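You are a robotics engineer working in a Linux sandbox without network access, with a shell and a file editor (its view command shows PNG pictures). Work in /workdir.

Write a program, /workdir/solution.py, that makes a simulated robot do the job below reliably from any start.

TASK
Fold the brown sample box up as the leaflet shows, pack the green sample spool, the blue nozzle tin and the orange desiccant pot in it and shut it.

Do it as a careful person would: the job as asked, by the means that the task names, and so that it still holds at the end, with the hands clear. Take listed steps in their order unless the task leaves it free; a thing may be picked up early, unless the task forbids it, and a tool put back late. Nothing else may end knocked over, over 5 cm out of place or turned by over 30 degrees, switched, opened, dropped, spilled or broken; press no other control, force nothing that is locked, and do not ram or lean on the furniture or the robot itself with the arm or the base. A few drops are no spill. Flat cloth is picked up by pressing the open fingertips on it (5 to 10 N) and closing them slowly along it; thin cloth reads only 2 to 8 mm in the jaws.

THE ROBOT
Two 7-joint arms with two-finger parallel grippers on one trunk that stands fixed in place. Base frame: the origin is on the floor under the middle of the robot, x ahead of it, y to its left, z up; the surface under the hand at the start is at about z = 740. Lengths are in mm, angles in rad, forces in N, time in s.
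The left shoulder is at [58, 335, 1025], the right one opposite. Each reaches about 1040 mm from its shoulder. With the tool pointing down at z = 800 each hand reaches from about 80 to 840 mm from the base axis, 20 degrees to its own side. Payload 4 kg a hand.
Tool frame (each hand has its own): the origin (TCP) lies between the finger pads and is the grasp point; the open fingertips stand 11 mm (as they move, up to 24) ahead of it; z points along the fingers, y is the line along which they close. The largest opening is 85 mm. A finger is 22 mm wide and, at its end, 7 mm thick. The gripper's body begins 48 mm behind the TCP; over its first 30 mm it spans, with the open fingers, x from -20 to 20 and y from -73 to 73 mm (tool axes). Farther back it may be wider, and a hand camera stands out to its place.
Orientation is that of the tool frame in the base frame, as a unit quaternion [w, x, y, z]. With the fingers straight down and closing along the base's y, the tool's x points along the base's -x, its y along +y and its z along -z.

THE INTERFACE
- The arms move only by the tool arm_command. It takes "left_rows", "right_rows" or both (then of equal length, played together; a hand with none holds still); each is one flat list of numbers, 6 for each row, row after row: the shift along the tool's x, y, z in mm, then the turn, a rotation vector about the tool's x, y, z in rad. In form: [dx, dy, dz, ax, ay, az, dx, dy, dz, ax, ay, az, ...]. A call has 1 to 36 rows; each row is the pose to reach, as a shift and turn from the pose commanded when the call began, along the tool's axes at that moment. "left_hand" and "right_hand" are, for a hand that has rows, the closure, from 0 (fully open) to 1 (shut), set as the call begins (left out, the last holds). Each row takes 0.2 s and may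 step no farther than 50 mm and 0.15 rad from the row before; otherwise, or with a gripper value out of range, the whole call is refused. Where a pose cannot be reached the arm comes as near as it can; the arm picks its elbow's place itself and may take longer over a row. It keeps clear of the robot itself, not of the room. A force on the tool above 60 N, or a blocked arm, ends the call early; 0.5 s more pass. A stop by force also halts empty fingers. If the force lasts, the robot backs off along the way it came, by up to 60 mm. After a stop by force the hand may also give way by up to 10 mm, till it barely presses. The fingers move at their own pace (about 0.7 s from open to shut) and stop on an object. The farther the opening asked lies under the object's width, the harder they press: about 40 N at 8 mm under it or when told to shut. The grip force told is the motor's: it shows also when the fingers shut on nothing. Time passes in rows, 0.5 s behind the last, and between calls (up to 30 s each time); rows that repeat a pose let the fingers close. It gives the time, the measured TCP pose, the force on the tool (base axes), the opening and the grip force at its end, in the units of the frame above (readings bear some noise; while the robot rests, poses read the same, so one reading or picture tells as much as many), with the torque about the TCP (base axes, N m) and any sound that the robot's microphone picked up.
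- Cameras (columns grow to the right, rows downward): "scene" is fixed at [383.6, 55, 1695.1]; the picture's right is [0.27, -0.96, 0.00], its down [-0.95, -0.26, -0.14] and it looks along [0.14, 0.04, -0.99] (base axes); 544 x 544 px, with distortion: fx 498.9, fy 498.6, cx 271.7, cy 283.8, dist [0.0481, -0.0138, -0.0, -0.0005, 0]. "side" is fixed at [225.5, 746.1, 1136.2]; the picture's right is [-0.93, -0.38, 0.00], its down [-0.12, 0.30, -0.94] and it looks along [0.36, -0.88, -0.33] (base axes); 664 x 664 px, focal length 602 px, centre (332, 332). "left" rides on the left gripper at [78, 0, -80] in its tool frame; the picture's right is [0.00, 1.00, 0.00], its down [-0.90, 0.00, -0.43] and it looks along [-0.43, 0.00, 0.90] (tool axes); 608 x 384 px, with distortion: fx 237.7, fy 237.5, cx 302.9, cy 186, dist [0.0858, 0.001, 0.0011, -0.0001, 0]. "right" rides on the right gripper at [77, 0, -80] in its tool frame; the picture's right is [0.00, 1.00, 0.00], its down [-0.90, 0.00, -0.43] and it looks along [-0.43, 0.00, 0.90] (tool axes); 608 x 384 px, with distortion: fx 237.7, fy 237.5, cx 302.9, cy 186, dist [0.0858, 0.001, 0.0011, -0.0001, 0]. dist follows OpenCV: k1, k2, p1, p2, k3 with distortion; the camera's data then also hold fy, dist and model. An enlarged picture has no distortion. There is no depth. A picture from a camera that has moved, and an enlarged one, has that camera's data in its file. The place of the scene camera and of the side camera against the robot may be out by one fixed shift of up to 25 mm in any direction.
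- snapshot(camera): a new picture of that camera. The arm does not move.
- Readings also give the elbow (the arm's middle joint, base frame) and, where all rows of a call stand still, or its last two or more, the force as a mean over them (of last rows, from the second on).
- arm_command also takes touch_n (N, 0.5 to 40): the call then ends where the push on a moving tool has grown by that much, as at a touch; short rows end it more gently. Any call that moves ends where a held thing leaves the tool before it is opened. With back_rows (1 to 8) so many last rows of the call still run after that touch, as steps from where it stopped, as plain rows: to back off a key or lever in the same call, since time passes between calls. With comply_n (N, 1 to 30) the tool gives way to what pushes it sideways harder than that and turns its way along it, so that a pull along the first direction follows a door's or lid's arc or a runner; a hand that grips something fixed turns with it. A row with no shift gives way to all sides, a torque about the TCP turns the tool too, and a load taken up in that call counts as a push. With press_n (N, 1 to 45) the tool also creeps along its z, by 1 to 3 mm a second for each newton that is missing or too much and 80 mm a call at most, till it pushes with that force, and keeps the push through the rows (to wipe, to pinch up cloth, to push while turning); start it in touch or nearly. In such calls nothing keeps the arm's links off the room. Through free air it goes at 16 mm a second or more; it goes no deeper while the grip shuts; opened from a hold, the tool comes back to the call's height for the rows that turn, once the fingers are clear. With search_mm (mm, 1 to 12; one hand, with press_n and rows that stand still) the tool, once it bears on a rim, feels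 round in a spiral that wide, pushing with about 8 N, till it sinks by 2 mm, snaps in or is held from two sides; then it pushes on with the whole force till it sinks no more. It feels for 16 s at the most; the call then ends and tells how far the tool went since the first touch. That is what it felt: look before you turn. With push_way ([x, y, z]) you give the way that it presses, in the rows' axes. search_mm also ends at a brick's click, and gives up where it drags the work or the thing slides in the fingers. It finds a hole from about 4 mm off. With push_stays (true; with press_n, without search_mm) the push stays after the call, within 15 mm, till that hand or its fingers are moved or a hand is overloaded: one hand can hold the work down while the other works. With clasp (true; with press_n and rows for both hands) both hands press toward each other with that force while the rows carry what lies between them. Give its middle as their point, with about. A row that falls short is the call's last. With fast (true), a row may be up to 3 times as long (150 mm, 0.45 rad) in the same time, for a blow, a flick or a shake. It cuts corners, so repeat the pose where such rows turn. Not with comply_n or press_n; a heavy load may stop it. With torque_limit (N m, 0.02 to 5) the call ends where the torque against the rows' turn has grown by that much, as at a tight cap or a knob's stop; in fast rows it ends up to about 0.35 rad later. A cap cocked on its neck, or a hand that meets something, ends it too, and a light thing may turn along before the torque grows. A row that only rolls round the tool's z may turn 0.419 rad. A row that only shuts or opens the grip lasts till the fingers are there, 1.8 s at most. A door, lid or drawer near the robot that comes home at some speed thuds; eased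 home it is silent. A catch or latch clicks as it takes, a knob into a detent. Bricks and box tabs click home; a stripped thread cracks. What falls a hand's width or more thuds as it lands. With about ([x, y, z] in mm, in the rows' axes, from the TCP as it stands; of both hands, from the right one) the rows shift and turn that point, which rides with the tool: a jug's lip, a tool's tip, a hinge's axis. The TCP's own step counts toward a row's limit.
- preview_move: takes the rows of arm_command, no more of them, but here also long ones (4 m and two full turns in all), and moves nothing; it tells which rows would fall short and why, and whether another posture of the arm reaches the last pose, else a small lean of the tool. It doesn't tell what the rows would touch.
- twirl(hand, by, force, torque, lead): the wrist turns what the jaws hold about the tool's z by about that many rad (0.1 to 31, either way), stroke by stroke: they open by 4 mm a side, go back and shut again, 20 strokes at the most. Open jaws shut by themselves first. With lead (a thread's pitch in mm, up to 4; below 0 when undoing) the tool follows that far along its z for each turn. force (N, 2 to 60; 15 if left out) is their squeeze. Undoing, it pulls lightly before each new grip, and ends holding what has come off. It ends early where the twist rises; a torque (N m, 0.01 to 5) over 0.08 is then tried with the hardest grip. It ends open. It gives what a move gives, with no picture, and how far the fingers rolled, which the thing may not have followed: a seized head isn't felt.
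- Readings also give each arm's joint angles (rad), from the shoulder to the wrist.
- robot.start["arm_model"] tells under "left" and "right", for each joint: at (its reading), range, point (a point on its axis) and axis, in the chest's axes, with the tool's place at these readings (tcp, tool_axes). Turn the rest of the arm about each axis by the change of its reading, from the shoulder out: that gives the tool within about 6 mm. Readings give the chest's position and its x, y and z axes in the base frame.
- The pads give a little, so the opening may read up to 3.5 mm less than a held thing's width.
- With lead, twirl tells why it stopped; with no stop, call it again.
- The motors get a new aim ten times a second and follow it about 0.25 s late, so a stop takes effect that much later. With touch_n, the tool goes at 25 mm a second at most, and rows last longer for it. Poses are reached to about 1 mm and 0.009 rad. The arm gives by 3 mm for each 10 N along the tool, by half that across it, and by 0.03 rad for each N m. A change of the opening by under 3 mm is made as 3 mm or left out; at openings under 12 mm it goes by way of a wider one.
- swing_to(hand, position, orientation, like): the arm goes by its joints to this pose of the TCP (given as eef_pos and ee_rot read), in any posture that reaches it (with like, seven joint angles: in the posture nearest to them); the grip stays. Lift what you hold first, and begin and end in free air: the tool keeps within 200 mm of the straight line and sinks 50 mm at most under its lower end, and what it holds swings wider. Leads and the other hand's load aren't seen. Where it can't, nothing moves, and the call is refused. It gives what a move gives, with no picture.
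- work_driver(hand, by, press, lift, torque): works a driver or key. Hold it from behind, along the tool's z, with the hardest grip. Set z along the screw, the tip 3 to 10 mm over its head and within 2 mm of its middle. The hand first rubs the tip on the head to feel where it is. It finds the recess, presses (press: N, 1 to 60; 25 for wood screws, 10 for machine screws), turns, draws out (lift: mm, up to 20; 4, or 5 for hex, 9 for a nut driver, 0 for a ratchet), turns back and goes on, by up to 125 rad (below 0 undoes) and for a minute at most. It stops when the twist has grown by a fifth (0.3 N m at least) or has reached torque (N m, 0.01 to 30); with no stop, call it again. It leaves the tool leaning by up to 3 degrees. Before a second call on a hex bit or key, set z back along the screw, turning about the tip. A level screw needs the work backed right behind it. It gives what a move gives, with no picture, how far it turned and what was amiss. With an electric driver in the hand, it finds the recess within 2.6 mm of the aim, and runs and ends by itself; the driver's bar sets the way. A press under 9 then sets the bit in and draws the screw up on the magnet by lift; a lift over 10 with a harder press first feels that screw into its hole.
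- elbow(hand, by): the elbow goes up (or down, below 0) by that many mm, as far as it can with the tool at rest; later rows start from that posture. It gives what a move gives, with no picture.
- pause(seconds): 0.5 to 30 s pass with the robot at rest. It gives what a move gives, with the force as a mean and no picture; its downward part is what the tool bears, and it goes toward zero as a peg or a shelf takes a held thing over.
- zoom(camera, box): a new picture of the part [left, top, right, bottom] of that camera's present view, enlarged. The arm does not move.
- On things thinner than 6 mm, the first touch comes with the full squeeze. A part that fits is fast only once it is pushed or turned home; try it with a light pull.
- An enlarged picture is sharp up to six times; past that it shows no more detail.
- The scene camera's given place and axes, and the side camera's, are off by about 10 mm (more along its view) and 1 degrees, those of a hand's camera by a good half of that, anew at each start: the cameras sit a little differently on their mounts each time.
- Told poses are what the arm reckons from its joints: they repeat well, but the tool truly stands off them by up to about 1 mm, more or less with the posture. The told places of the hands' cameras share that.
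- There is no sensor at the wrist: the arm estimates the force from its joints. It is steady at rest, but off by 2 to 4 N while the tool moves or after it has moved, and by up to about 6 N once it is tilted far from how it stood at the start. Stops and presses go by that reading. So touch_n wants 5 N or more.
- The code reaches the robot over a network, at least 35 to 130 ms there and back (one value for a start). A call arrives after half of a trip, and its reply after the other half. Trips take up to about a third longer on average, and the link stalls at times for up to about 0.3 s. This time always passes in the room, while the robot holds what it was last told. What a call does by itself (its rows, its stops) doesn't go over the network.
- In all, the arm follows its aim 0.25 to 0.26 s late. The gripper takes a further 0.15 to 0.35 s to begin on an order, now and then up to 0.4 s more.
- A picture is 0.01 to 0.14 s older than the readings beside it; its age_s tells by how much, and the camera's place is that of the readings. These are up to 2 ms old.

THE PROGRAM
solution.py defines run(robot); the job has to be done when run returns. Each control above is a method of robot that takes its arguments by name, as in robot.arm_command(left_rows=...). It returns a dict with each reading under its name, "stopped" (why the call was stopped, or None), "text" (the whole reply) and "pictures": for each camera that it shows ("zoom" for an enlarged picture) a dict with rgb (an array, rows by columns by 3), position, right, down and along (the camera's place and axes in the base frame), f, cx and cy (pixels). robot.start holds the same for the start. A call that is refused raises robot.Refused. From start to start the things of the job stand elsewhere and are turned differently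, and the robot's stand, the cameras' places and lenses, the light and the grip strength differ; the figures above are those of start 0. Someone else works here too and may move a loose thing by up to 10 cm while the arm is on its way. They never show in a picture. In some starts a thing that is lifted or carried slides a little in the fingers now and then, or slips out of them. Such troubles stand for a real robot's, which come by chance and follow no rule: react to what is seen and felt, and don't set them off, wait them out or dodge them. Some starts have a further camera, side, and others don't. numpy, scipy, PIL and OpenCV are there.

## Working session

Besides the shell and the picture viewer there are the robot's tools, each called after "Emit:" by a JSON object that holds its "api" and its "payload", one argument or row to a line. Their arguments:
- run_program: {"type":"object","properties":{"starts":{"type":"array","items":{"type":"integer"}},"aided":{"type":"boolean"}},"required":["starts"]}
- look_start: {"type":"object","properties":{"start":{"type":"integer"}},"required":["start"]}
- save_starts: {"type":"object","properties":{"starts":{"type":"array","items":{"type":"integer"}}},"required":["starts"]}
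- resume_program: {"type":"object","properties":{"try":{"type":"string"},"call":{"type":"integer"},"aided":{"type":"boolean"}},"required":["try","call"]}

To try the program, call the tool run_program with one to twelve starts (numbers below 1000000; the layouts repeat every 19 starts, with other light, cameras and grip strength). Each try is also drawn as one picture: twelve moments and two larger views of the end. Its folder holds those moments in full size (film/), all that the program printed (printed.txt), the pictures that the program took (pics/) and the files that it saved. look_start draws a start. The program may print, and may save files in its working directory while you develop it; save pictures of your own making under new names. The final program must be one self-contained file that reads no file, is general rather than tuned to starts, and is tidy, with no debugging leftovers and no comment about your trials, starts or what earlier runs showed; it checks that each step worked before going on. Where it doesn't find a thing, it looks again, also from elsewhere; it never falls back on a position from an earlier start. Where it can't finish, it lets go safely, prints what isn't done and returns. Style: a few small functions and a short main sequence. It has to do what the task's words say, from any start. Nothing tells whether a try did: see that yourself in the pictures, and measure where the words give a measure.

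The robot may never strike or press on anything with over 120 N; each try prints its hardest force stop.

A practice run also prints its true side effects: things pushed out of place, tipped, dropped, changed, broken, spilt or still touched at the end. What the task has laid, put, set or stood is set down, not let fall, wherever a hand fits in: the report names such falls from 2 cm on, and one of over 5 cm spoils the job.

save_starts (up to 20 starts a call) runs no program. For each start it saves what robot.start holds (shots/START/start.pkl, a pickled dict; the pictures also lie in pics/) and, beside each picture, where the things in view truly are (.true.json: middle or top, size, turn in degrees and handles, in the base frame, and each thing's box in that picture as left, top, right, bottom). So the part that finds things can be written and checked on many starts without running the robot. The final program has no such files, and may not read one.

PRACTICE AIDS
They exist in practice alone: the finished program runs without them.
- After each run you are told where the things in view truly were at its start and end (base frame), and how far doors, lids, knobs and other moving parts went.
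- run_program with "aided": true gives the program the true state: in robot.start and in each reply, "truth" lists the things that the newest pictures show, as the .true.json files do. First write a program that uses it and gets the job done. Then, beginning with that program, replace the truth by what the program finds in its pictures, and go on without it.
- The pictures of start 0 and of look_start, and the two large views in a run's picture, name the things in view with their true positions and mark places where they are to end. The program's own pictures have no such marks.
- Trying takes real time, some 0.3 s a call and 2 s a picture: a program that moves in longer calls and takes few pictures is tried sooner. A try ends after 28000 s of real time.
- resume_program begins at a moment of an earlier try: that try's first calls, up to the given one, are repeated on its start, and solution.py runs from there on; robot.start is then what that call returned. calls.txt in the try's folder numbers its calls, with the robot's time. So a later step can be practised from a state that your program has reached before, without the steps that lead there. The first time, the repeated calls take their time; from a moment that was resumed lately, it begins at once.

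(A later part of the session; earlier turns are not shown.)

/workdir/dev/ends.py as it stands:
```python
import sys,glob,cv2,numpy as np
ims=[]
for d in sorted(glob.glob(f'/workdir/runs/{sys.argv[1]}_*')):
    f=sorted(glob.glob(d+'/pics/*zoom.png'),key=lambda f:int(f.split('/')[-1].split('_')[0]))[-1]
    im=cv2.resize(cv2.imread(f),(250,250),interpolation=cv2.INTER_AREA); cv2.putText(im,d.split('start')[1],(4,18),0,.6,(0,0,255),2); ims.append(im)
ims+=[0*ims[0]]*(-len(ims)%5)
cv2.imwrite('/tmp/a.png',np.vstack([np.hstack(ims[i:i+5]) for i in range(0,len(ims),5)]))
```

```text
truly, at the start (base frame, mm): brown sample box middle [601.0, -5.0, 741.0], turned -81.0 degrees; green sample spool middle [617.0, 187.0, 752.0], turned 175.0 degrees; brown sample box inside top [603.0, -5.0, 743.0], turned -81.0 degrees; blue nozzle tin middle [484.0, -224.0, 750.0], turned 10.0 degrees; orange desiccant pot middle [632.0, -207.0, 754.0], turned 23.0 degrees; brown sample box right front ear middle [528.0, -130.0, 741.0], turned to -0.0 degrees (shut 90.0, open 0.0); brown sample box left front ear middle [494.0, 92.0, 741.0], turned to -0.0 degrees (shut 90.0, open 0.0); brown sample box right side middle [618.0, -116.0, 741.0], turned to 0.0 degrees (shut 90.0, open 0.0); brown sample box left side middle [584.0, 106.0, 741.0], turned to 0.0 degrees (shut 90.0, open 0.0); brown sample box inner wall middle [466.0, -26.0, 741.0], turned to 0.0 degrees (shut 90.0, open 0.0); brown sample box wall top middle [489.0, -22.0, 741.0], turned to -0.0 degrees (shut 90.0, open 0.0); brown sample box front wall middle [513.0, -19.0, 741.0], turned to -0.0 degrees (shut 90.0, open 0.0); brown sample box right back ear middle [706.0, -102.0, 741.0], turned to 0.0 degrees (shut 90.0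, open 0.0); brown sample box left back ear middle [672.0, 119.0, 741.0], turned to 0.0 degrees (shut 90.0, open 0.0); brown sample box back wall middle [690.0, 8.0, 741.0], turned to -0.0 degrees (shut 90.0, open 0.0); brown sample box right lid wing middle [792.0, -80.0, 741.0], turned to 0.0 degrees (shut 90.0, open 0.0)
truly, at the end (base frame, mm): brown sample box middle [512.0, -42.0, 741.0], turned 0.0 degrees; green sample spool middle [465.0, -28.0, 755.0], turned -156.0 degrees; brown sample box inside top [512.0, -40.0, 743.0], turned 0.0 degrees; blue nozzle tin middle [566.0, -33.0, 753.0], turned 89.0 degrees; orange desiccant pot middle [523.0, -18.0, 757.0], turned 112.0 degrees; brown sample box left front ear middle [446.0, -107.0, 762.0], turned to 89.5 degrees (shut 90.0, open 0.0); brown sample box wall top middle [512.0, -108.0, 783.0], turned to 90.5 degrees (shut 90.0, open 0.0); brown sample box front wall middle [512.0, -111.0, 762.0], turned to 89.3 degrees (shut 90.0, open 0.0); yellow cloth middle [663.0, 479.0, 758.0], its own corners [[591.0, 550.0, 743.0], [661.0, 472.0, 743.0], [788.0, 434.0, 743.0], [594.0, 466.0, 743.0]], 25% lying open; brown sample box inner wall middle [512.0, -104.0, 762.0], turned to 88.5 degrees (shut 90.0, open 0.0); brown sample box lid flap middle [512.0, -99.0, 764.0], turned to 85.2 degrees (shut 90.0, open 0.0); brown sample box left side middle [421.0, -41.0, 762.0], turned to 89.3 degrees (shut 90.0, open 0.0); brown sample box left lid wing middle [425.0, -36.0, 766.0], turned to 90.0 degrees (shut 90.0, open 0.0); brown sample box right front ear middle [578.0, -108.0, 762.0], turned to 89.5 degrees (shut 90.0, open 0.0); brown sample box lid middle [512.0, -34.0, 781.0], turned to 94.2 degrees (shut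 90.0, open 0.0); brown sample box left back ear middle [444.0, 25.0, 762.0], turned to 89.3 degrees (shut 90.0, open 0.0)
truly, parts that move: brown sample box right front ear turns from 90 (shut) to 0 (open) degrees: -0 at the start, -57.6 to 143.8 on the way, 89.5 at the end; brown sample box left front ear turns from 90 (shut) to 0 (open) degrees: -0 at the start, -50.9 to 144.7 on the way, 89.5 at the end; brown sample box right side turns from 90 (shut) to 0 (open) degrees: 0 at the start, 0 to 154.2 on the way, 89.8 at the end; brown sample box left side turns from 90 (shut) to 0 (open) degrees: 0 at the start, 0 to 152.2 on the way, 89.3 at the end; brown sample box inner wall turns from 90 (shut) to 0 (open) degrees: 0 at the start, 0 to 109.7 on the way, 88.5 at the end; brown sample box wall top turns from 90 (shut) to 0 (open) degrees: -0 at the start, -0 to 95.2 on the way, 90.5 at the end; brown sample box front wall turns from 90 (shut) to 0 (open) degrees: -0 at the start, -0.1 to 90.7 on the way, 89.3 at the end; brown sample box right back ear turns from 90 (shut) to 0 (open) degrees: 0 at the start, -57.5 to 144.4 on the way, 89.3 at the end
The box is folded, packed and shut.

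start 141: the program ran to its end; ended at 772 s after 363 calls; force stops 0; side effects: none; picture: runs/159_start141/film.png
truly, at the start (base frame, mm): brown sample box middle [595.0, 10.0, 742.0], turned 0.0 degrees; green sample spool middle [362.0, 5.0, 752.0], turned 90.0 degrees; brown sample box inside top [595.0, 11.0, 743.0], turned 0.0 degrees; blue nozzle tin middle [411.0, -289.0, 750.0], turned -151.0 degrees; orange desiccant pot middle [367.0, -93.0, 754.0], turned 96.0 degrees; brown sample box inner wall middle [595.0, -127.0, 742.0], turned to 0.0 degrees (shut 90.0, open 0.0); brown sample box left front ear middle [483.0, -82.0, 742.0], turned to 0.0 degrees (shut 90.0, open 0.0); brown sample box left back ear middle [483.0, 99.0, 742.0], turned to 0.0 degrees (shut 90.0, open 0.0); brown sample box wall top middle [595.0, -104.0, 742.0], turned to 0.0 degrees (shut 90.0, open 0.0); brown sample box left side middle [483.0, 10.0, 742.0], turned to -0.0 degrees (shut 90.0, open 0.0); brown sample box front wall middle [595.0, -80.0, 742.0], turned to 0.0 degrees (shut 90.0, open 0.0); brown sample box left lid wing middle [493.0, 187.0, 743.0], turned to 0.0 degrees (shut 90.0, open 0.0); brown sample box back wall middle [595.0, 99.0, 742.0], turned to 0.5 degrees (shut 90.0, open 0.0); brown sample box lid middle [595.0, 184.0, 743.0], turned to 0.2 degrees (shut 90.0, open 0.0); brown sample box right front ear middle [707.0, -82.0, 742.0], turned to 0.0 degrees (shut 90.0, open 0.0); brown sample box lid flap middle [595.0, 264.0, 744.0], turned to -0.0 degrees (shut 90.0, open 0.0)
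truly, at the end (base frame, mm): brown sample box middle [464.0, -59.0, 741.0], turned -11.0 degrees; green sample spool middle [418.0, -40.0, 755.0], turned 78.0 degrees; brown sample box inside top [464.0, -58.0, 743.0], turned -11.0 degrees; blue nozzle tin middle [515.0, -62.0, 753.0], turned -101.0 degrees; orange desiccant pot middle [472.0, -39.0, 757.0], turned 85.0 degrees; yellow cloth middle [563.0, 429.0, 758.0], its own corners [[491.0, 499.0, 743.0], [561.0, 422.0, 743.0], [688.0, 384.0, 743.0], [494.0, 416.0, 743.0]], 25% lying open; brown sample box wall top middle [451.0, -124.0, 783.0], turned to 90.0 degrees (shut 90.0, open 0.0); brown sample box front wall middle [450.0, -127.0, 762.0], turned to 89.3 degrees (shut 90.0, open 0.0); brown sample box left front ear middle [386.0, -111.0, 762.0], turned to 89.5 degrees (shut 90.0, open 0.0); brown sample box inner wall middle [452.0, -120.0, 762.0], turned to 89.0 degrees (shut 90.0, open 0.0); brown sample box lid flap middle [452.0, -116.0, 764.0], turned to 85.3 degrees (shut 90.0, open 0.0); brown sample box right front ear middle [515.0, -137.0, 762.0], turned to 89.5 degrees (shut 90.0, open 0.0); brown sample box lid middle [465.0, -52.0, 781.0], turned to 94.2 degrees (shut 90.0, open 0.0); brown sample box left side middle [374.0, -41.0, 762.0], turned to 89.3 degrees (shut 90.0, open 0.0); brown sample box left lid wing middle [379.0, -38.0, 766.0], turned to 90.2 degrees (shut 90.0, open 0.0); planet carrier middle [619.0, -646.0, 758.0], turned -81.0 degrees
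truly, parts that move: brown sample box inner wall turns from 90 (shut) to 0 (open) degrees: 0 at the start, 0 to 109.4 on the way, 89 at the end; brown sample box left front ear turns from 90 (shut) to 0 (open) degrees: 0 at the start, -54.2 to 142.6 on the way, 89.5 at the end; brown sample box left back ear turns from 90 (shut) to 0 (open) degrees: 0 at the start, -54.2 to 142.3 on the way, 89.3 at the end; brown sample box wall top turns from 90 (shut) to 0 (open) degrees: 0 at the start, 0 to 97 on the way, 90 at the end; brown sample box left side turns from 90 (shut) to 0 (open) degrees: -0 at the start, -0 to 153.2 on the way, 89.3 at the end; brown sample box front wall turns from 90 (shut) to 0 (open) degrees: 0 at the start, -0.2 to 91.1 on the way, 89.3 at the end; brown sample box left lid wing turns from 90 (shut) to 0 (open) degrees: 0 at the start, 0 to 157.4 on the way, 90.2 at the end; brown sample box back wall turns from 90 (shut) to 0 (open) degrees: 0.5 at the start, -0.6 to 90.7 on the way, 87 at the end
The box is folded, packed and shut.

start 142: the program ran to its end; ended at 713 s after 329 calls; force stops 0; side effects: none; picture: runs/159_start142/film.png
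truly, at the start (base frame, mm): brown sample box middle [507.0, 125.0, 741.0], turned -20.0 degrees; green sample spool middle [349.0, 320.0, 752.0], turned -43.0 degrees; brown sample box inside top [507.0, 127.0, 743.0], turned -20.0 degrees; blue nozzle tin middle [317.0, -98.0, 750.0], turned -50.0 degrees; orange desiccant pot middle [389.0, -45.0, 754.0], turned -169.0 degrees; brown sample box left back ear middle [432.0, 247.0, 741.0], turned to 0.0 degrees (shut 90.0, open 0.0); brown sample box left lid wing middle [471.0, 326.0, 741.0], turned to 0.0 degrees (shut 90.0, open 0.0); brown sample box back wall middle [538.0, 209.0, 741.0], turned to -0.0 degrees (shut 90.0, open 0.0); brown sample box lid middle [567.0, 289.0, 741.0], turned to 0.0 degrees (shut 90.0, open 0.0); brown sample box inner wall middle [460.0, -4.0, 741.0], turned to 0.0 degrees (shut 90.0, open 0.0); brown sample box wall top middle [468.0, 18.0, 741.0], turned to -0.0 degrees (shut 90.0, open 0.0); brown sample box left front ear middle [370.0, 77.0, 741.0], turned to -0.0 degrees (shut 90.0, open 0.0); brown sample box left side middle [401.0, 163.0, 741.0], turned to 0.0 degrees (shut 90.0, open 0.0); brown sample box front wall middle [476.0, 41.0, 741.0], turned to -0.0 degrees (shut 90.0, open 0.0); brown sample box lid flap middle [594.0, 364.0, 741.0], turned to 0.0 degrees (shut 90.0, open 0.0); brown sample box right lid wing middle [664.0, 256.0, 741.0], turned to 0.0 degrees (shut 90.0, open 0.0)
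truly, at the end (base frame, mm): brown sample box middle [466.0, -14.0, 741.0], turned 1.0 degrees; green sample spool middle [417.0, -4.0, 755.0], turned -27.0 degrees; brown sample box inside top [466.0, -13.0, 743.0], turned 1.0 degrees; blue nozzle tin middle [513.0, -4.0, 753.0], turned -89.0 degrees; orange desiccant pot middle [469.0, 10.0, 757.0], turned -152.0 degrees; planet carrier middle [569.0, -446.0, 758.0], turned -81.0 degrees; ring gear middle [529.0, -572.0, 754.0], turned -108.0 degrees; yellow cloth middle [513.0, 629.0, 758.0], its own corners [[441.0, 699.0, 743.0], [511.0, 622.0, 743.0], [638.0, 584.0, 743.0], [444.0, 616.0, 743.0]], 25% lying open; brown sample box left front ear middle [402.0, -82.0, 762.0], turned to 89.5 degrees (shut 90.0, open 0.0); brown sample box wall top middle [467.0, -80.0, 782.0], turned to 92.3 degrees (shut 90.0, open 0.0); brown sample box front wall middle [467.0, -84.0, 762.0], turned to 89.3 degrees (shut 90.0, open 0.0); brown sample box inner wall middle [467.0, -76.0, 762.0], turned to 86.7 degrees (shut 90.0, open 0.0); brown sample box lid flap middle [467.0, -72.0, 764.0], turned to 85.3 degrees (shut 90.0, open 0.0); brown sample box left back ear middle [396.0, 50.0, 762.0], turned to 89.3 degrees (shut 90.0, open 0.0); brown sample box back wall middle [464.0, 56.0, 762.0], turned to 87.0 degrees (shut 90.0, open 0.0); brown sample box right front ear middle [533.0, -79.0, 762.0], turned to 89.5 degrees (shut 90.0, open 0.0)
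truly, parts that move: brown sample box left back ear turns from 90 (shut) to 0 (open) degrees: 0 at the start, -56.7 to 139 on the way, 89.3 at the end; brown sample box left lid wing turns from 90 (shut) to 0 (open) degrees: 0 at the start, -0.1 to 157.2 on the way, 92.5 at the end; brown sample box back wall turns from 90 (shut) to 0 (open) degrees: -0 at the start, -0.4 to 90.7 on the way, 87 at the end; brown sample box lid turns from 90 (shut) to 0 (open) degrees: 0 at the start, -0.1 to 94.1 on the way, 94.1 at the end; brown sample box inner wall turns from 90 (shut) to 0 (open) degrees: 0 at the start, 0 to 109.3 on the way, 86.7 at the end; brown sample box wall top turns from 90 (shut) to 0 (open) degrees: -0 at the start, -0 to 97.4 on the way, 92.3 at the end; brown sample box left front ear turns from 90 (shut) to 0 (open) degrees: -0 at the start, -56.7 to 146.9 on the way, 89.5 at the end; brown sample box left side turns from 90 (shut) to 0 (open) degrees: 0 at the start, 0 to 153.8 on the way, 90.7 at the end
The box is folded, packed and shut.

start 143: the program ran to its end; ended at 688 s after 334 calls; force stops 0; side effects: none; picture: runs/159_start143/film.png
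truly, at the start (base frame, mm): brown sample box middle [417.0, 4.0, 741.0], turned -88.0 degrees; green sample spool middle [490.0, 235.0, 752.0], turned 70.0 degrees; brown sample box inside top [419.0, 4.0, 743.0], turned -88.0 degrees; blue nozzle tin middle [339.0, -200.0, 750.0], turned 106.0 degrees; orange desiccant pot middle [449.0, -205.0, 754.0], turned -25.0 degrees; brown sample box left back ear middle [502.0, 119.0, 741.0], turned to 0.0 degrees (shut 90.0, open 0.0); brown sample box left lid wing middle [590.0, 112.0, 741.0], turned to 0.0 degrees (shut 90.0, open 0.0); brown sample box left side middle [413.0, 116.0, 741.0], turned to 0.0 degrees (shut 90.0, open 0.0); brown sample box back wall middle [507.0, 7.0, 741.0], turned to -0.0 degrees (shut 90.0, open 0.0); brown sample box lid middle [591.0, 10.0, 741.0], turned to -0.0 degrees (shut 90.0, open 0.0); brown sample box left front ear middle [322.0, 113.0, 741.0], turned to -0.0 degrees (shut 90.0, open 0.0); brown sample box right back ear middle [510.0, -105.0, 741.0], turned to 0.0 degrees (shut 90.0, open 0.0); brown sample box lid flap middle [671.0, 13.0, 741.0], turned to 0.0 degrees (shut 90.0, open 0.0); brown sample box right lid wing middle [597.0, -92.0, 741.0], turned to 0.0 degrees (shut 90.0, open 0.0); planet carrier middle [569.0, -546.0, 758.0], turned -81.0 degrees; brown sample box right side middle [421.0, -108.0, 741.0], turned to 0.0 degrees (shut 90.0, open 0.0)
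truly, at the end (base frame, mm): brown sample box middle [490.0, -41.0, 741.0], turned 0.0 degrees; green sample spool middle [444.0, -29.0, 755.0], turned 159.0 degrees; brown sample box inside top [490.0, -39.0, 743.0], turned 0.0 degrees; blue nozzle tin middle [543.0, -34.0, 753.0], turned -90.0 degrees; orange desiccant pot middle [496.0, -19.0, 757.0], turned 65.0 degrees; yellow cloth middle [512.0, 529.0, 758.0], its own corners [[441.0, 600.0, 743.0], [511.0, 522.0, 743.0], [637.0, 484.0, 743.0], [444.0, 516.0, 743.0]], 25% lying open; planet carrier middle [569.0, -546.0, 758.0], turned -81.0 degrees; brown sample box left front ear middle [424.0, -107.0, 762.0], turned to 89.5 degrees (shut 90.0, open 0.0); brown sample box wall top middle [490.0, -107.0, 782.0], turned to 91.4 degrees (shut 90.0, open 0.0); brown sample box front wall middle [490.0, -110.0, 762.0], turned to 89.3 degrees (shut 90.0, open 0.0); ring gear middle [529.0, -672.0, 754.0], turned -108.0 degrees; brown sample box inner wall middle [490.0, -103.0, 762.0], turned to 87.6 degrees (shut 90.0, open 0.0); brown sample box lid flap middle [490.0, -99.0, 762.0], turned to 84.5 degrees (shut 90.0, open 0.0); brown sample box right front ear middle [556.0, -107.0, 762.0], turned to 89.5 degrees (shut 90.0, open 0.0); brown sample box left side middle [398.0, -41.0, 762.0], turned to 89.9 degrees (shut 90.0, open 0.0); brown sample box left lid wing middle [403.0, -36.0, 765.0], turned to 90.4 degrees (shut 90.0, open 0.0)
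truly, parts that move: brown sample box left back ear turns from 90 (shut) to 0 (open) degrees: 0 at the start, -58.2 to 149.1 on the way, 89.3 at the end; brown sample box left lid wing turns from 90 (shut) to 0 (open) degrees: 0 at the start, -0.1 to 160.9 on the way, 90.4 at the end; brown sample box left side turns from 90 (shut) to 0 (open) degrees: 0 at the start, 0 to 154.3 on the way, 89.9 at the end; brown sample box back wall turns from 90 (shut) to 0 (open) degrees: -0 at the start, -0.3 to 90.7 on the way, 87.1 at the end; brown sample box lid turns from 90 (shut) to 0 (open) degrees: -0 at the start, -4.8 to 94.9 on the way, 94.9 at the end; brown sample box left front ear turns from 90 (shut) to 0 (open) degrees: -0 at the start, -58.2 to 146.1 on the way, 89.5 at the end; brown sample box right back ear turns from 90 (shut) to 0 (open) degrees: 0 at the start, -55.5 to 146.5 on the way, 89.3 at the end; brown sample box lid flap turns from 90 (shut) to 0 (open) degrees: 0 at the start, 0 to 105.7 on the way, 84.5 at the end
The box is folded, packed and shut.

start 144: the program ran to its end; ended at 752 s after 381 calls; force stops 0; side effects: none; picture: runs/159_start144/film.png
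truly, at the start (base frame, mm): brown sample box middle [530.0, -15.0, 741.0], turned -107.0 degrees; green sample spool middle [443.0, 282.0, 752.0], turned -112.0 degrees; brown sample box inside top [532.0, -15.0, 743.0], turned -107.0 degrees; blue nozzle tin middle [447.0, -209.0, 750.0], turned 177.0 degrees; orange desiccant pot middle [569.0, -226.0, 754.0], turned 66.0 degrees; brown sample box right back ear middle [583.0, -148.0, 741.0], turned to 0.0 degrees (shut 90.0, open 0.0); brown sample box right lid wing middle [670.0, -164.0, 741.0], turned to 0.0 degrees (shut 90.0, open 0.0); brown sample box right side middle [497.0, -122.0, 741.0], turned to 0.0 degrees (shut 90.0, open 0.0); brown sample box left front ear middle [475.0, 119.0, 741.0], turned to -0.0 degrees (shut 90.0, open 0.0); brown sample box right front ear middle [410.0, -95.0, 741.0], turned to -0.0 degrees (shut 90.0, open 0.0); brown sample box inner wall middle [399.0, 25.0, 741.0], turned to 0.0 degrees (shut 90.0, open 0.0); brown sample box wall top middle [421.0, 18.0, 741.0], turned to -0.0 degrees (shut 90.0, open 0.0); brown sample box front wall middle [444.0, 11.0, 741.0], turned to -0.0 degrees (shut 90.0, open 0.0); brown sample box left side middle [563.0, 93.0, 741.0], turned to 0.0 degrees (shut 90.0, open 0.0); planet carrier middle [669.0, -546.0, 758.0], turned -81.0 degrees; brown sample box back wall middle [616.0, -41.0, 741.0], turned to -0.0 degrees (shut 90.0, open 0.0)
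truly, at the end (base frame, mm): brown sample box middle [494.0, -52.0, 741.0], turned 2.0 degrees; green sample spool middle [447.0, -42.0, 755.0], turned -52.0 degrees; brown sample box inside top [494.0, -50.0, 743.0], turned 2.0 degrees; blue nozzle tin middle [545.0, -44.0, 753.0], turned -91.0 degrees; orange desiccant pot middle [497.0, -29.0, 757.0], turned 171.0 degrees; brown sample box left front ear middle [431.0, -120.0, 762.0], turned to 89.5 degrees (shut 90.0, open 0.0); yellow cloth middle [612.0, 529.0, 758.0], its own corners [[541.0, 600.0, 743.0], [611.0, 522.0, 743.0], [737.0, 484.0, 743.0], [544.0, 516.0, 743.0]], 25% lying open; brown sample box wall top middle [497.0, -118.0, 782.0], turned to 91.7 degrees (shut 90.0, open 0.0); brown sample box front wall middle [497.0, -121.0, 762.0], turned to 89.3 degrees (shut 90.0, open 0.0); brown sample box inner wall middle [497.0, -114.0, 762.0], turned to 87.3 degrees (shut 90.0, open 0.0); brown sample box lid flap middle [496.0, -109.0, 763.0], turned to 85.2 degrees (shut 90.0, open 0.0); brown sample box left side middle [403.0, -56.0, 762.0], turned to 90.0 degrees (shut 90.0, open 0.0); brown sample box left lid wing middle [407.0, -51.0, 766.0], turned to 89.4 degrees (shut 90.0, open 0.0); brown sample box right front ear middle [562.0, -115.0, 762.0], turned to 89.5 degrees (shut 90.0, open 0.0); planet carrier middle [669.0, -546.0, 758.0], turned -81.0 degrees; brown sample box lid middle [494.0, -45.0, 781.0], turned to 94.2 degrees (shut 90.0, open 0.0)
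truly, parts that move: brown sample box right back ear turns from 90 (shut) to 0 (open) degrees: 0 at the start, -49.7 to 150.5 on the way, 89.3 at the end; brown sample box right lid wing turns from 90 (shut) to 0 (open) degrees: 0 at the start, 0 to 163 on the way, 95.6 at the end; brown sample box right side turns from 90 (shut) to 0 (open) degrees: 0 at the start, 0 to 151.9 on the way, 90.1 at the end; brown sample box left front ear turns from 90 (shut) to 0 (open) degrees: -0 at the start, -46.5 to 141.8 on the way, 89.5 at the end; brown sample box right front ear turns from 90 (shut) to 0 (open) degrees: -0 at the start, -49.8 to 145 on the way, 89.5 at the end; brown sample box inner wall turns from 90 (shut) to 0 (open) degrees: 0 at the start, 0 to 109.2 on the way, 87.3 at the end; brown sample box wall top turns from 90 (shut) to 0 (open) degrees: -0 at the start, -0 to 98.6 on the way, 91.7 at the end; brown sample box front wall turns from 90 (shut) to 0 (open) degrees: -0 at the start, -0.2 to 90.8 on the way, 89.3 at the end
The box is folded, packed and shut.

start 145: the program ran to its end; ended at 679 s after 337 calls; force stops 0; side effects: none; picture: runs/159_start145/film.png
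truly, at the start (base frame, mm): brown sample box middle [520.0, 80.0, 741.0], turned -94.0 degrees; green sample spool middle [473.0, 338.0, 752.0], turned -23.0 degrees; brown sample box inside top [521.0, 79.0, 743.0], turned -94.0 degrees; blue nozzle tin middle [523.0, -150.0, 750.0], turned -20.0 degrees; orange desiccant pot middle [644.0, -144.0, 754.0], turned -12.0 degrees; brown sample box right front ear middle [420.0, -25.0, 741.0], turned to -0.0 degrees (shut 90.0, open 0.0); brown sample box right side middle [511.0, -32.0, 741.0], turned to 0.0 degrees (shut 90.0, open 0.0); brown sample box left front ear middle [437.0, 198.0, 741.0], turned to -0.0 degrees (shut 90.0, open 0.0); brown sample box wall top middle [406.0, 88.0, 741.0], turned to -0.0 degrees (shut 90.0, open 0.0); brown sample box front wall middle [430.0, 86.0, 741.0], turned to -0.0 degrees (shut 90.0, open 0.0); brown sample box inner wall middle [383.0, 90.0, 741.0], turned to -0.0 degrees (shut 90.0, open 0.0); brown sample box left side middle [528.0, 191.0, 741.0], turned to 0.0 degrees (shut 90.0, open 0.0); brown sample box right back ear middle [600.0, -39.0, 741.0], turned to 0.0 degrees (shut 90.0, open 0.0); brown sample box left back ear middle [617.0, 185.0, 741.0], turned to 0.0 degrees (shut 90.0, open 0.0); brown sample box back wall middle [609.0, 73.0, 741.0], turned to -0.0 degrees (shut 90.0, open 0.0); brown sample box right lid wing middle [688.0, -35.0, 741.0], turned to 0.0 degrees (shut 90.0, open 0.0)
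truly, at the end (base frame, mm): brown sample box middle [510.0, -48.0, 741.0], turned 0.0 degrees; green sample spool middle [465.0, -39.0, 755.0], turned 65.0 degrees; brown sample box inside top [510.0, -46.0, 743.0], turned 0.0 degrees; blue nozzle tin middle [562.0, -43.0, 753.0], turned 90.0 degrees; orange desiccant pot middle [519.0, -27.0, 757.0], turned 93.0 degrees; brown sample box left front ear middle [445.0, -114.0, 762.0], turned to 89.5 degrees (shut 90.0, open 0.0); brown sample box wall top middle [511.0, -114.0, 782.0], turned to 91.3 degrees (shut 90.0, open 0.0); brown sample box front wall middle [511.0, -117.0, 762.0], turned to 89.3 degrees (shut 90.0, open 0.0); brown sample box inner wall middle [511.0, -110.0, 762.0], turned to 87.7 degrees (shut 90.0, open 0.0); brown sample box lid flap middle [511.0, -105.0, 764.0], turned to 85.3 degrees (shut 90.0, open 0.0); brown sample box left side middle [419.0, -48.0, 762.0], turned to 90.3 degrees (shut 90.0, open 0.0); brown sample box left lid wing middle [423.0, -44.0, 766.0], turned to 89.7 degrees (shut 90.0, open 0.0); brown sample box right front ear middle [576.0, -113.0, 762.0], turned to 89.5 degrees (shut 90.0, open 0.0); yellow cloth middle [663.0, 579.0, 758.0], its own corners [[591.0, 649.0, 743.0], [661.0, 572.0, 743.0], [788.0, 534.0, 743.0], [594.0, 566.0, 743.0]], 25% lying open; brown sample box lid middle [510.0, -41.0, 781.0], turned to 94.1 degrees (shut 90.0, open 0.0); planet carrier middle [719.0, -496.0, 758.0], turned -81.0 degrees
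truly, parts that move: brown sample box right front ear turns from 90 (shut) to 0 (open) degrees: -0 at the start, -58 to 145.6 on the way, 89.5 at the end; brown sample box right side turns from 90 (shut) to 0 (open) degrees: 0 at the start, 0 to 154.3 on the way, 90 at the end; brown sample box left front ear turns from 90 (shut) to 0 (open) degrees: -0 at the start, -47.5 to 142.6 on the way, 89.5 at the end; brown sample box wall top turns from 90 (shut) to 0 (open) degrees: -0 at the start, -0.9 to 98.5 on the way, 91.3 at the end; brown sample box front wall turns from 90 (shut) to 0 (open) degrees: -0 at the start, -0.1 to 90.8 on the way, 89.3 at the end; brown sample box inner wall turns from 90 (shut) to 0 (open) degrees: -0 at the start, -1.5 to 109.2 on the way, 87.7 at the end; brown sample box left side turns from 90 (shut) to 0 (open) degrees: 0 at the start, 0 to 151.3 on the way, 90.3 at the end; brown sample box right back ear turns from 90 (shut) to 0 (open) degrees: 0 at the start, -58 to 151.8 on the way, 89.3 at the end
The box is folded, packed and shut.

start 149: the program ran to its end; ended at 678 s after 326 calls; force stops 0; side effects: none; picture: runs/159_start149/film.png
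truly, at the start (base frame, mm): brown sample box middle [452.0, -24.0, 741.0], turned 71.0 degrees; green sample spool middle [558.0, 200.0, 752.0], turned -115.0 degrees; brown sample box inside top [450.0, -23.0, 743.0], turned 71.0 degrees; blue nozzle tin middle [317.0, -205.0, 750.0], turned -99.0 degrees; orange desiccant pot middle [594.0, -218.0, 754.0], turned -19.0 degrees; brown sample box right side middle [489.0, 82.0, 741.0], turned to 0.0 degrees (shut 90.0, open 0.0); brown sample box right back ear middle [405.0, 112.0, 741.0], turned to 0.0 degrees (shut 90.0, open 0.0); brown sample box right front ear middle [575.0, 52.0, 741.0], turned to -0.0 degrees (shut 90.0, open 0.0); brown sample box left front ear middle [501.0, -160.0, 741.0], turned to -0.0 degrees (shut 90.0, open 0.0); brown sample box right lid wing middle [319.0, 132.0, 741.0], turned to 0.0 degrees (shut 90.0, open 0.0); brown sample box left side middle [415.0, -129.0, 741.0], turned to 0.0 degrees (shut 90.0, open 0.0); brown sample box back wall middle [367.0, 6.0, 741.0], turned to -0.0 degrees (shut 90.0, open 0.0); brown sample box front wall middle [537.0, -53.0, 741.0], turned to -0.0 degrees (shut 90.0, open 0.0); brown sample box wall top middle [559.0, -61.0, 741.0], turned to -0.0 degrees (shut 90.0, open 0.0); brown sample box inner wall middle [581.0, -69.0, 741.0], turned to -0.0 degrees (shut 90.0, open 0.0); brown sample box left back ear middle [331.0, -100.0, 741.0], turned to 0.0 degrees (shut 90.0, open 0.0)
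truly, at the end (base frame, mm): brown sample box middle [463.0, -18.0, 741.0], turned 0.0 degrees; green sample spool middle [415.0, -5.0, 755.0], turned 170.0 degrees; brown sample box inside top [463.0, -17.0, 743.0], turned 0.0 degrees; blue nozzle tin middle [511.0, -10.0, 753.0], turned -90.0 degrees; orange desiccant pot middle [466.0, 6.0, 757.0], turned -80.0 degrees; yellow cloth middle [512.0, 529.0, 758.0], its own corners [[441.0, 600.0, 743.0], [511.0, 522.0, 743.0], [637.0, 484.0, 743.0], [444.0, 516.0, 743.0]], 25% lying open; planet carrier middle [569.0, -546.0, 758.0], turned -81.0 degrees; brown sample box left front ear middle [397.0, -85.0, 762.0], turned to 89.5 degrees (shut 90.0, open 0.0); ring gear middle [529.0, -672.0, 754.0], turned -108.0 degrees; brown sample box wall top middle [463.0, -85.0, 782.0], turned to 92.6 degrees (shut 90.0, open 0.0); brown sample box front wall middle [463.0, -88.0, 762.0], turned to 89.3 degrees (shut 90.0, open 0.0); brown sample box inner wall middle [463.0, -81.0, 762.0], turned to 86.4 degrees (shut 90.0, open 0.0); brown sample box lid flap middle [463.0, -76.0, 765.0], turned to 85.6 degrees (shut 90.0, open 0.0); brown sample box right front ear middle [529.0, -84.0, 762.0], turned to 89.5 degrees (shut 90.0, open 0.0); brown sample box left back ear middle [394.0, 47.0, 762.0], turned to 89.3 degrees (shut 90.0, open 0.0); brown sample box back wall middle [462.0, 52.0, 762.0], turned to 86.9 degrees (shut 90.0, open 0.0)
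truly, parts that move: brown sample box right side turns from 90 (shut) to 0 (open) degrees: 0 at the start, 0 to 153.3 on the way, 89.4 at the end; brown sample box right back ear turns from 90 (shut) to 0 (open) degrees: 0 at the start, -54.4 to 140 on the way, 89.3 at the end; brown sample box right front ear turns from 90 (shut) to 0 (open) degrees: -0 at the start, -54.5 to 144.9 on the way, 89.5 at the end; brown sample box left front ear turns from 90 (shut) to 0 (open) degrees: -0 at the start, -60.9 to 155 on the way, 89.5 at the end; brown sample box right lid wing turns from 90 (shut) to 0 (open) degrees: 0 at the start, 0 to 162.6 on the way, 89.9 at the end; brown sample box left side turns from 90 (shut) to 0 (open) degrees: 0 at the start, 0 to 155.1 on the way, 90.4 at the end; brown sample box back wall turns from 90 (shut) to 0 (open) degrees: -0 at the start, -0.9 to 90.7 on the way, 86.9 at the end; brown sample box front wall turns from 90 (shut) to 0 (open) degrees: -0 at the start, -0.1 to 90.7 on the way, 89.3 at the end
The box is folded, packed and shut.
```

```bash
cd /workdir; python3 dev/ends.py 159; for d in runs/159_*; do echo $d: $(cat $d/printed.txt); done; grep -n -i -E "trial|start [0-9]|earlier run|debug|open\(|import |truth|TODO" solution.py; sed -n 1,40p solution.py; cmp solution.py backup/solution_17a.py && echo same
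```

```text
runs/159_start135: Pack: the green sample spool has been moved The box is folded, packed and shut.
runs/159_start136: The box is folded, packed and shut.
runs/159_start137: The box is folded, packed and shut.
runs/159_start138: The box is folded, packed and shut.
runs/159_start139: The box is folded, packed and shut.
runs/159_start140: The box is folded, packed and shut.
runs/159_start141: The box is folded, packed and shut.
runs/159_start142: The box is folded, packed and shut.
runs/159_start143: The box is folded, packed and shut.
runs/159_start144: The box is folded, packed and shut.
runs/159_start145: The box is folded, packed and shut.
runs/159_start149: The box is folded, packed and shut.
12:import contextlib
13:import copy
14:import itertools
15:import re
16:from collections import namedtuple
18:import cv2
19:import numpy as np
20:from scipy.optimize import least_squares
21:from scipy.spatial.transform import Rotation
1456:    trial, rated = copy.copy(scene), []
1457:    trial.arms = None
1460:            trial.box = frames[-1]
1461:            trial.items = {name: frame for name, frame in scene.items.items() if not scene.packed(name)}
1463:                cost += Slide(scene, frames).cost / 2 + sum(kind(trial, *details).cost for kind, *details in steps)
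"""Folds the sample box, packs it and shuts it.

The cameras find the flat blank and the items.  Each fold is then a step in which one hand
holds the card while the other bends a panel past its place, since card springs back.
After each step the hands leave and a picture tells whether it has to be done again.

Lengths are in mm, angles in degrees, and heights count from the table top.  The box
frame has its origin in the middle of the box's floor, x to the right, y toward the lid.
A pose is [x, y, z, heading, lean x, lean y]: the tip of the shut fingers, the side
that the hand's camera is on, and the way that the hand leans over from upright.
"""
import contextlib
import copy
import itertools
import re
from collections import namedtuple

import cv2
import numpy as np
from scipy.optimize import least_squares
from scipy.spatial.transform import Rotation

HANDS = ('left', 'right')
TABLE = 740.
TIP = 24.           # the shut fingertips stand this far ahead of the TCP
FINGER = 11.        # half the width of a finger


class Trouble(Exception):
    """A step did not go as planned."""


# ---------------------------------------------------------------- geometry

def sin(angle):
    return np.sin(np.radians(angle))


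def cos(angle):
    return np.cos(np.radians(angle))
same
```

View /tmp/a.png

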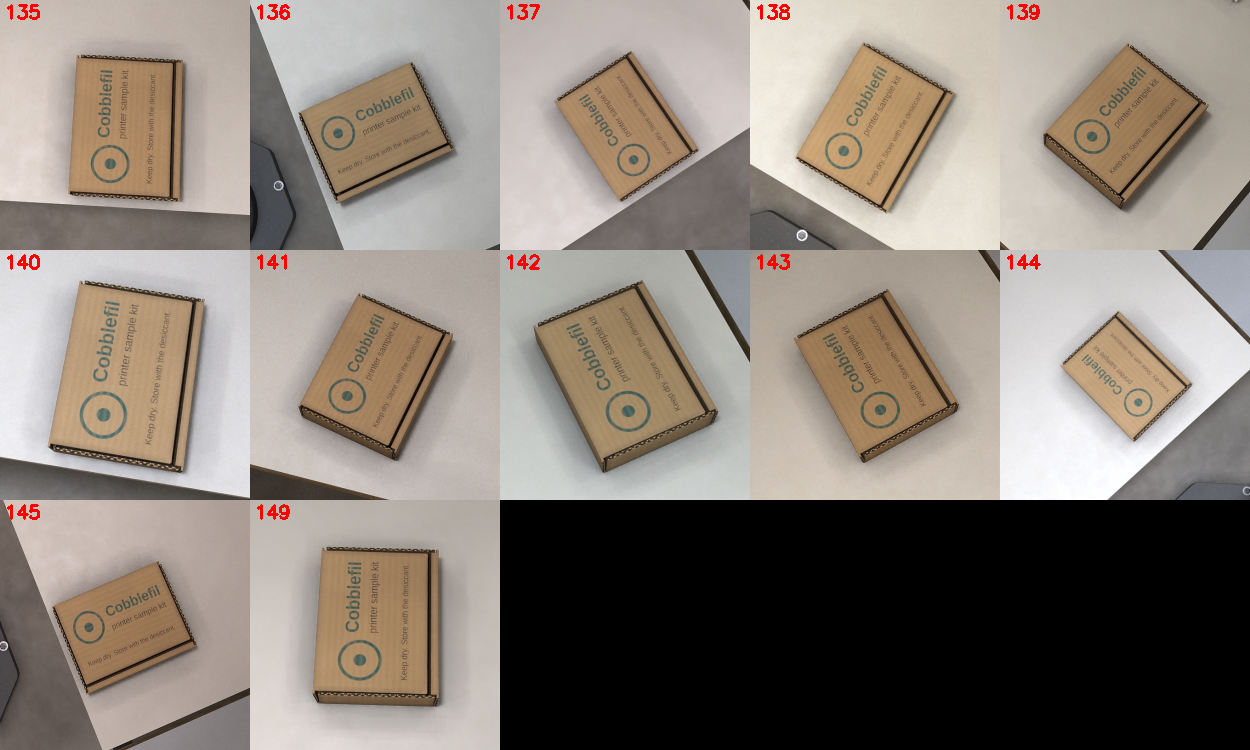

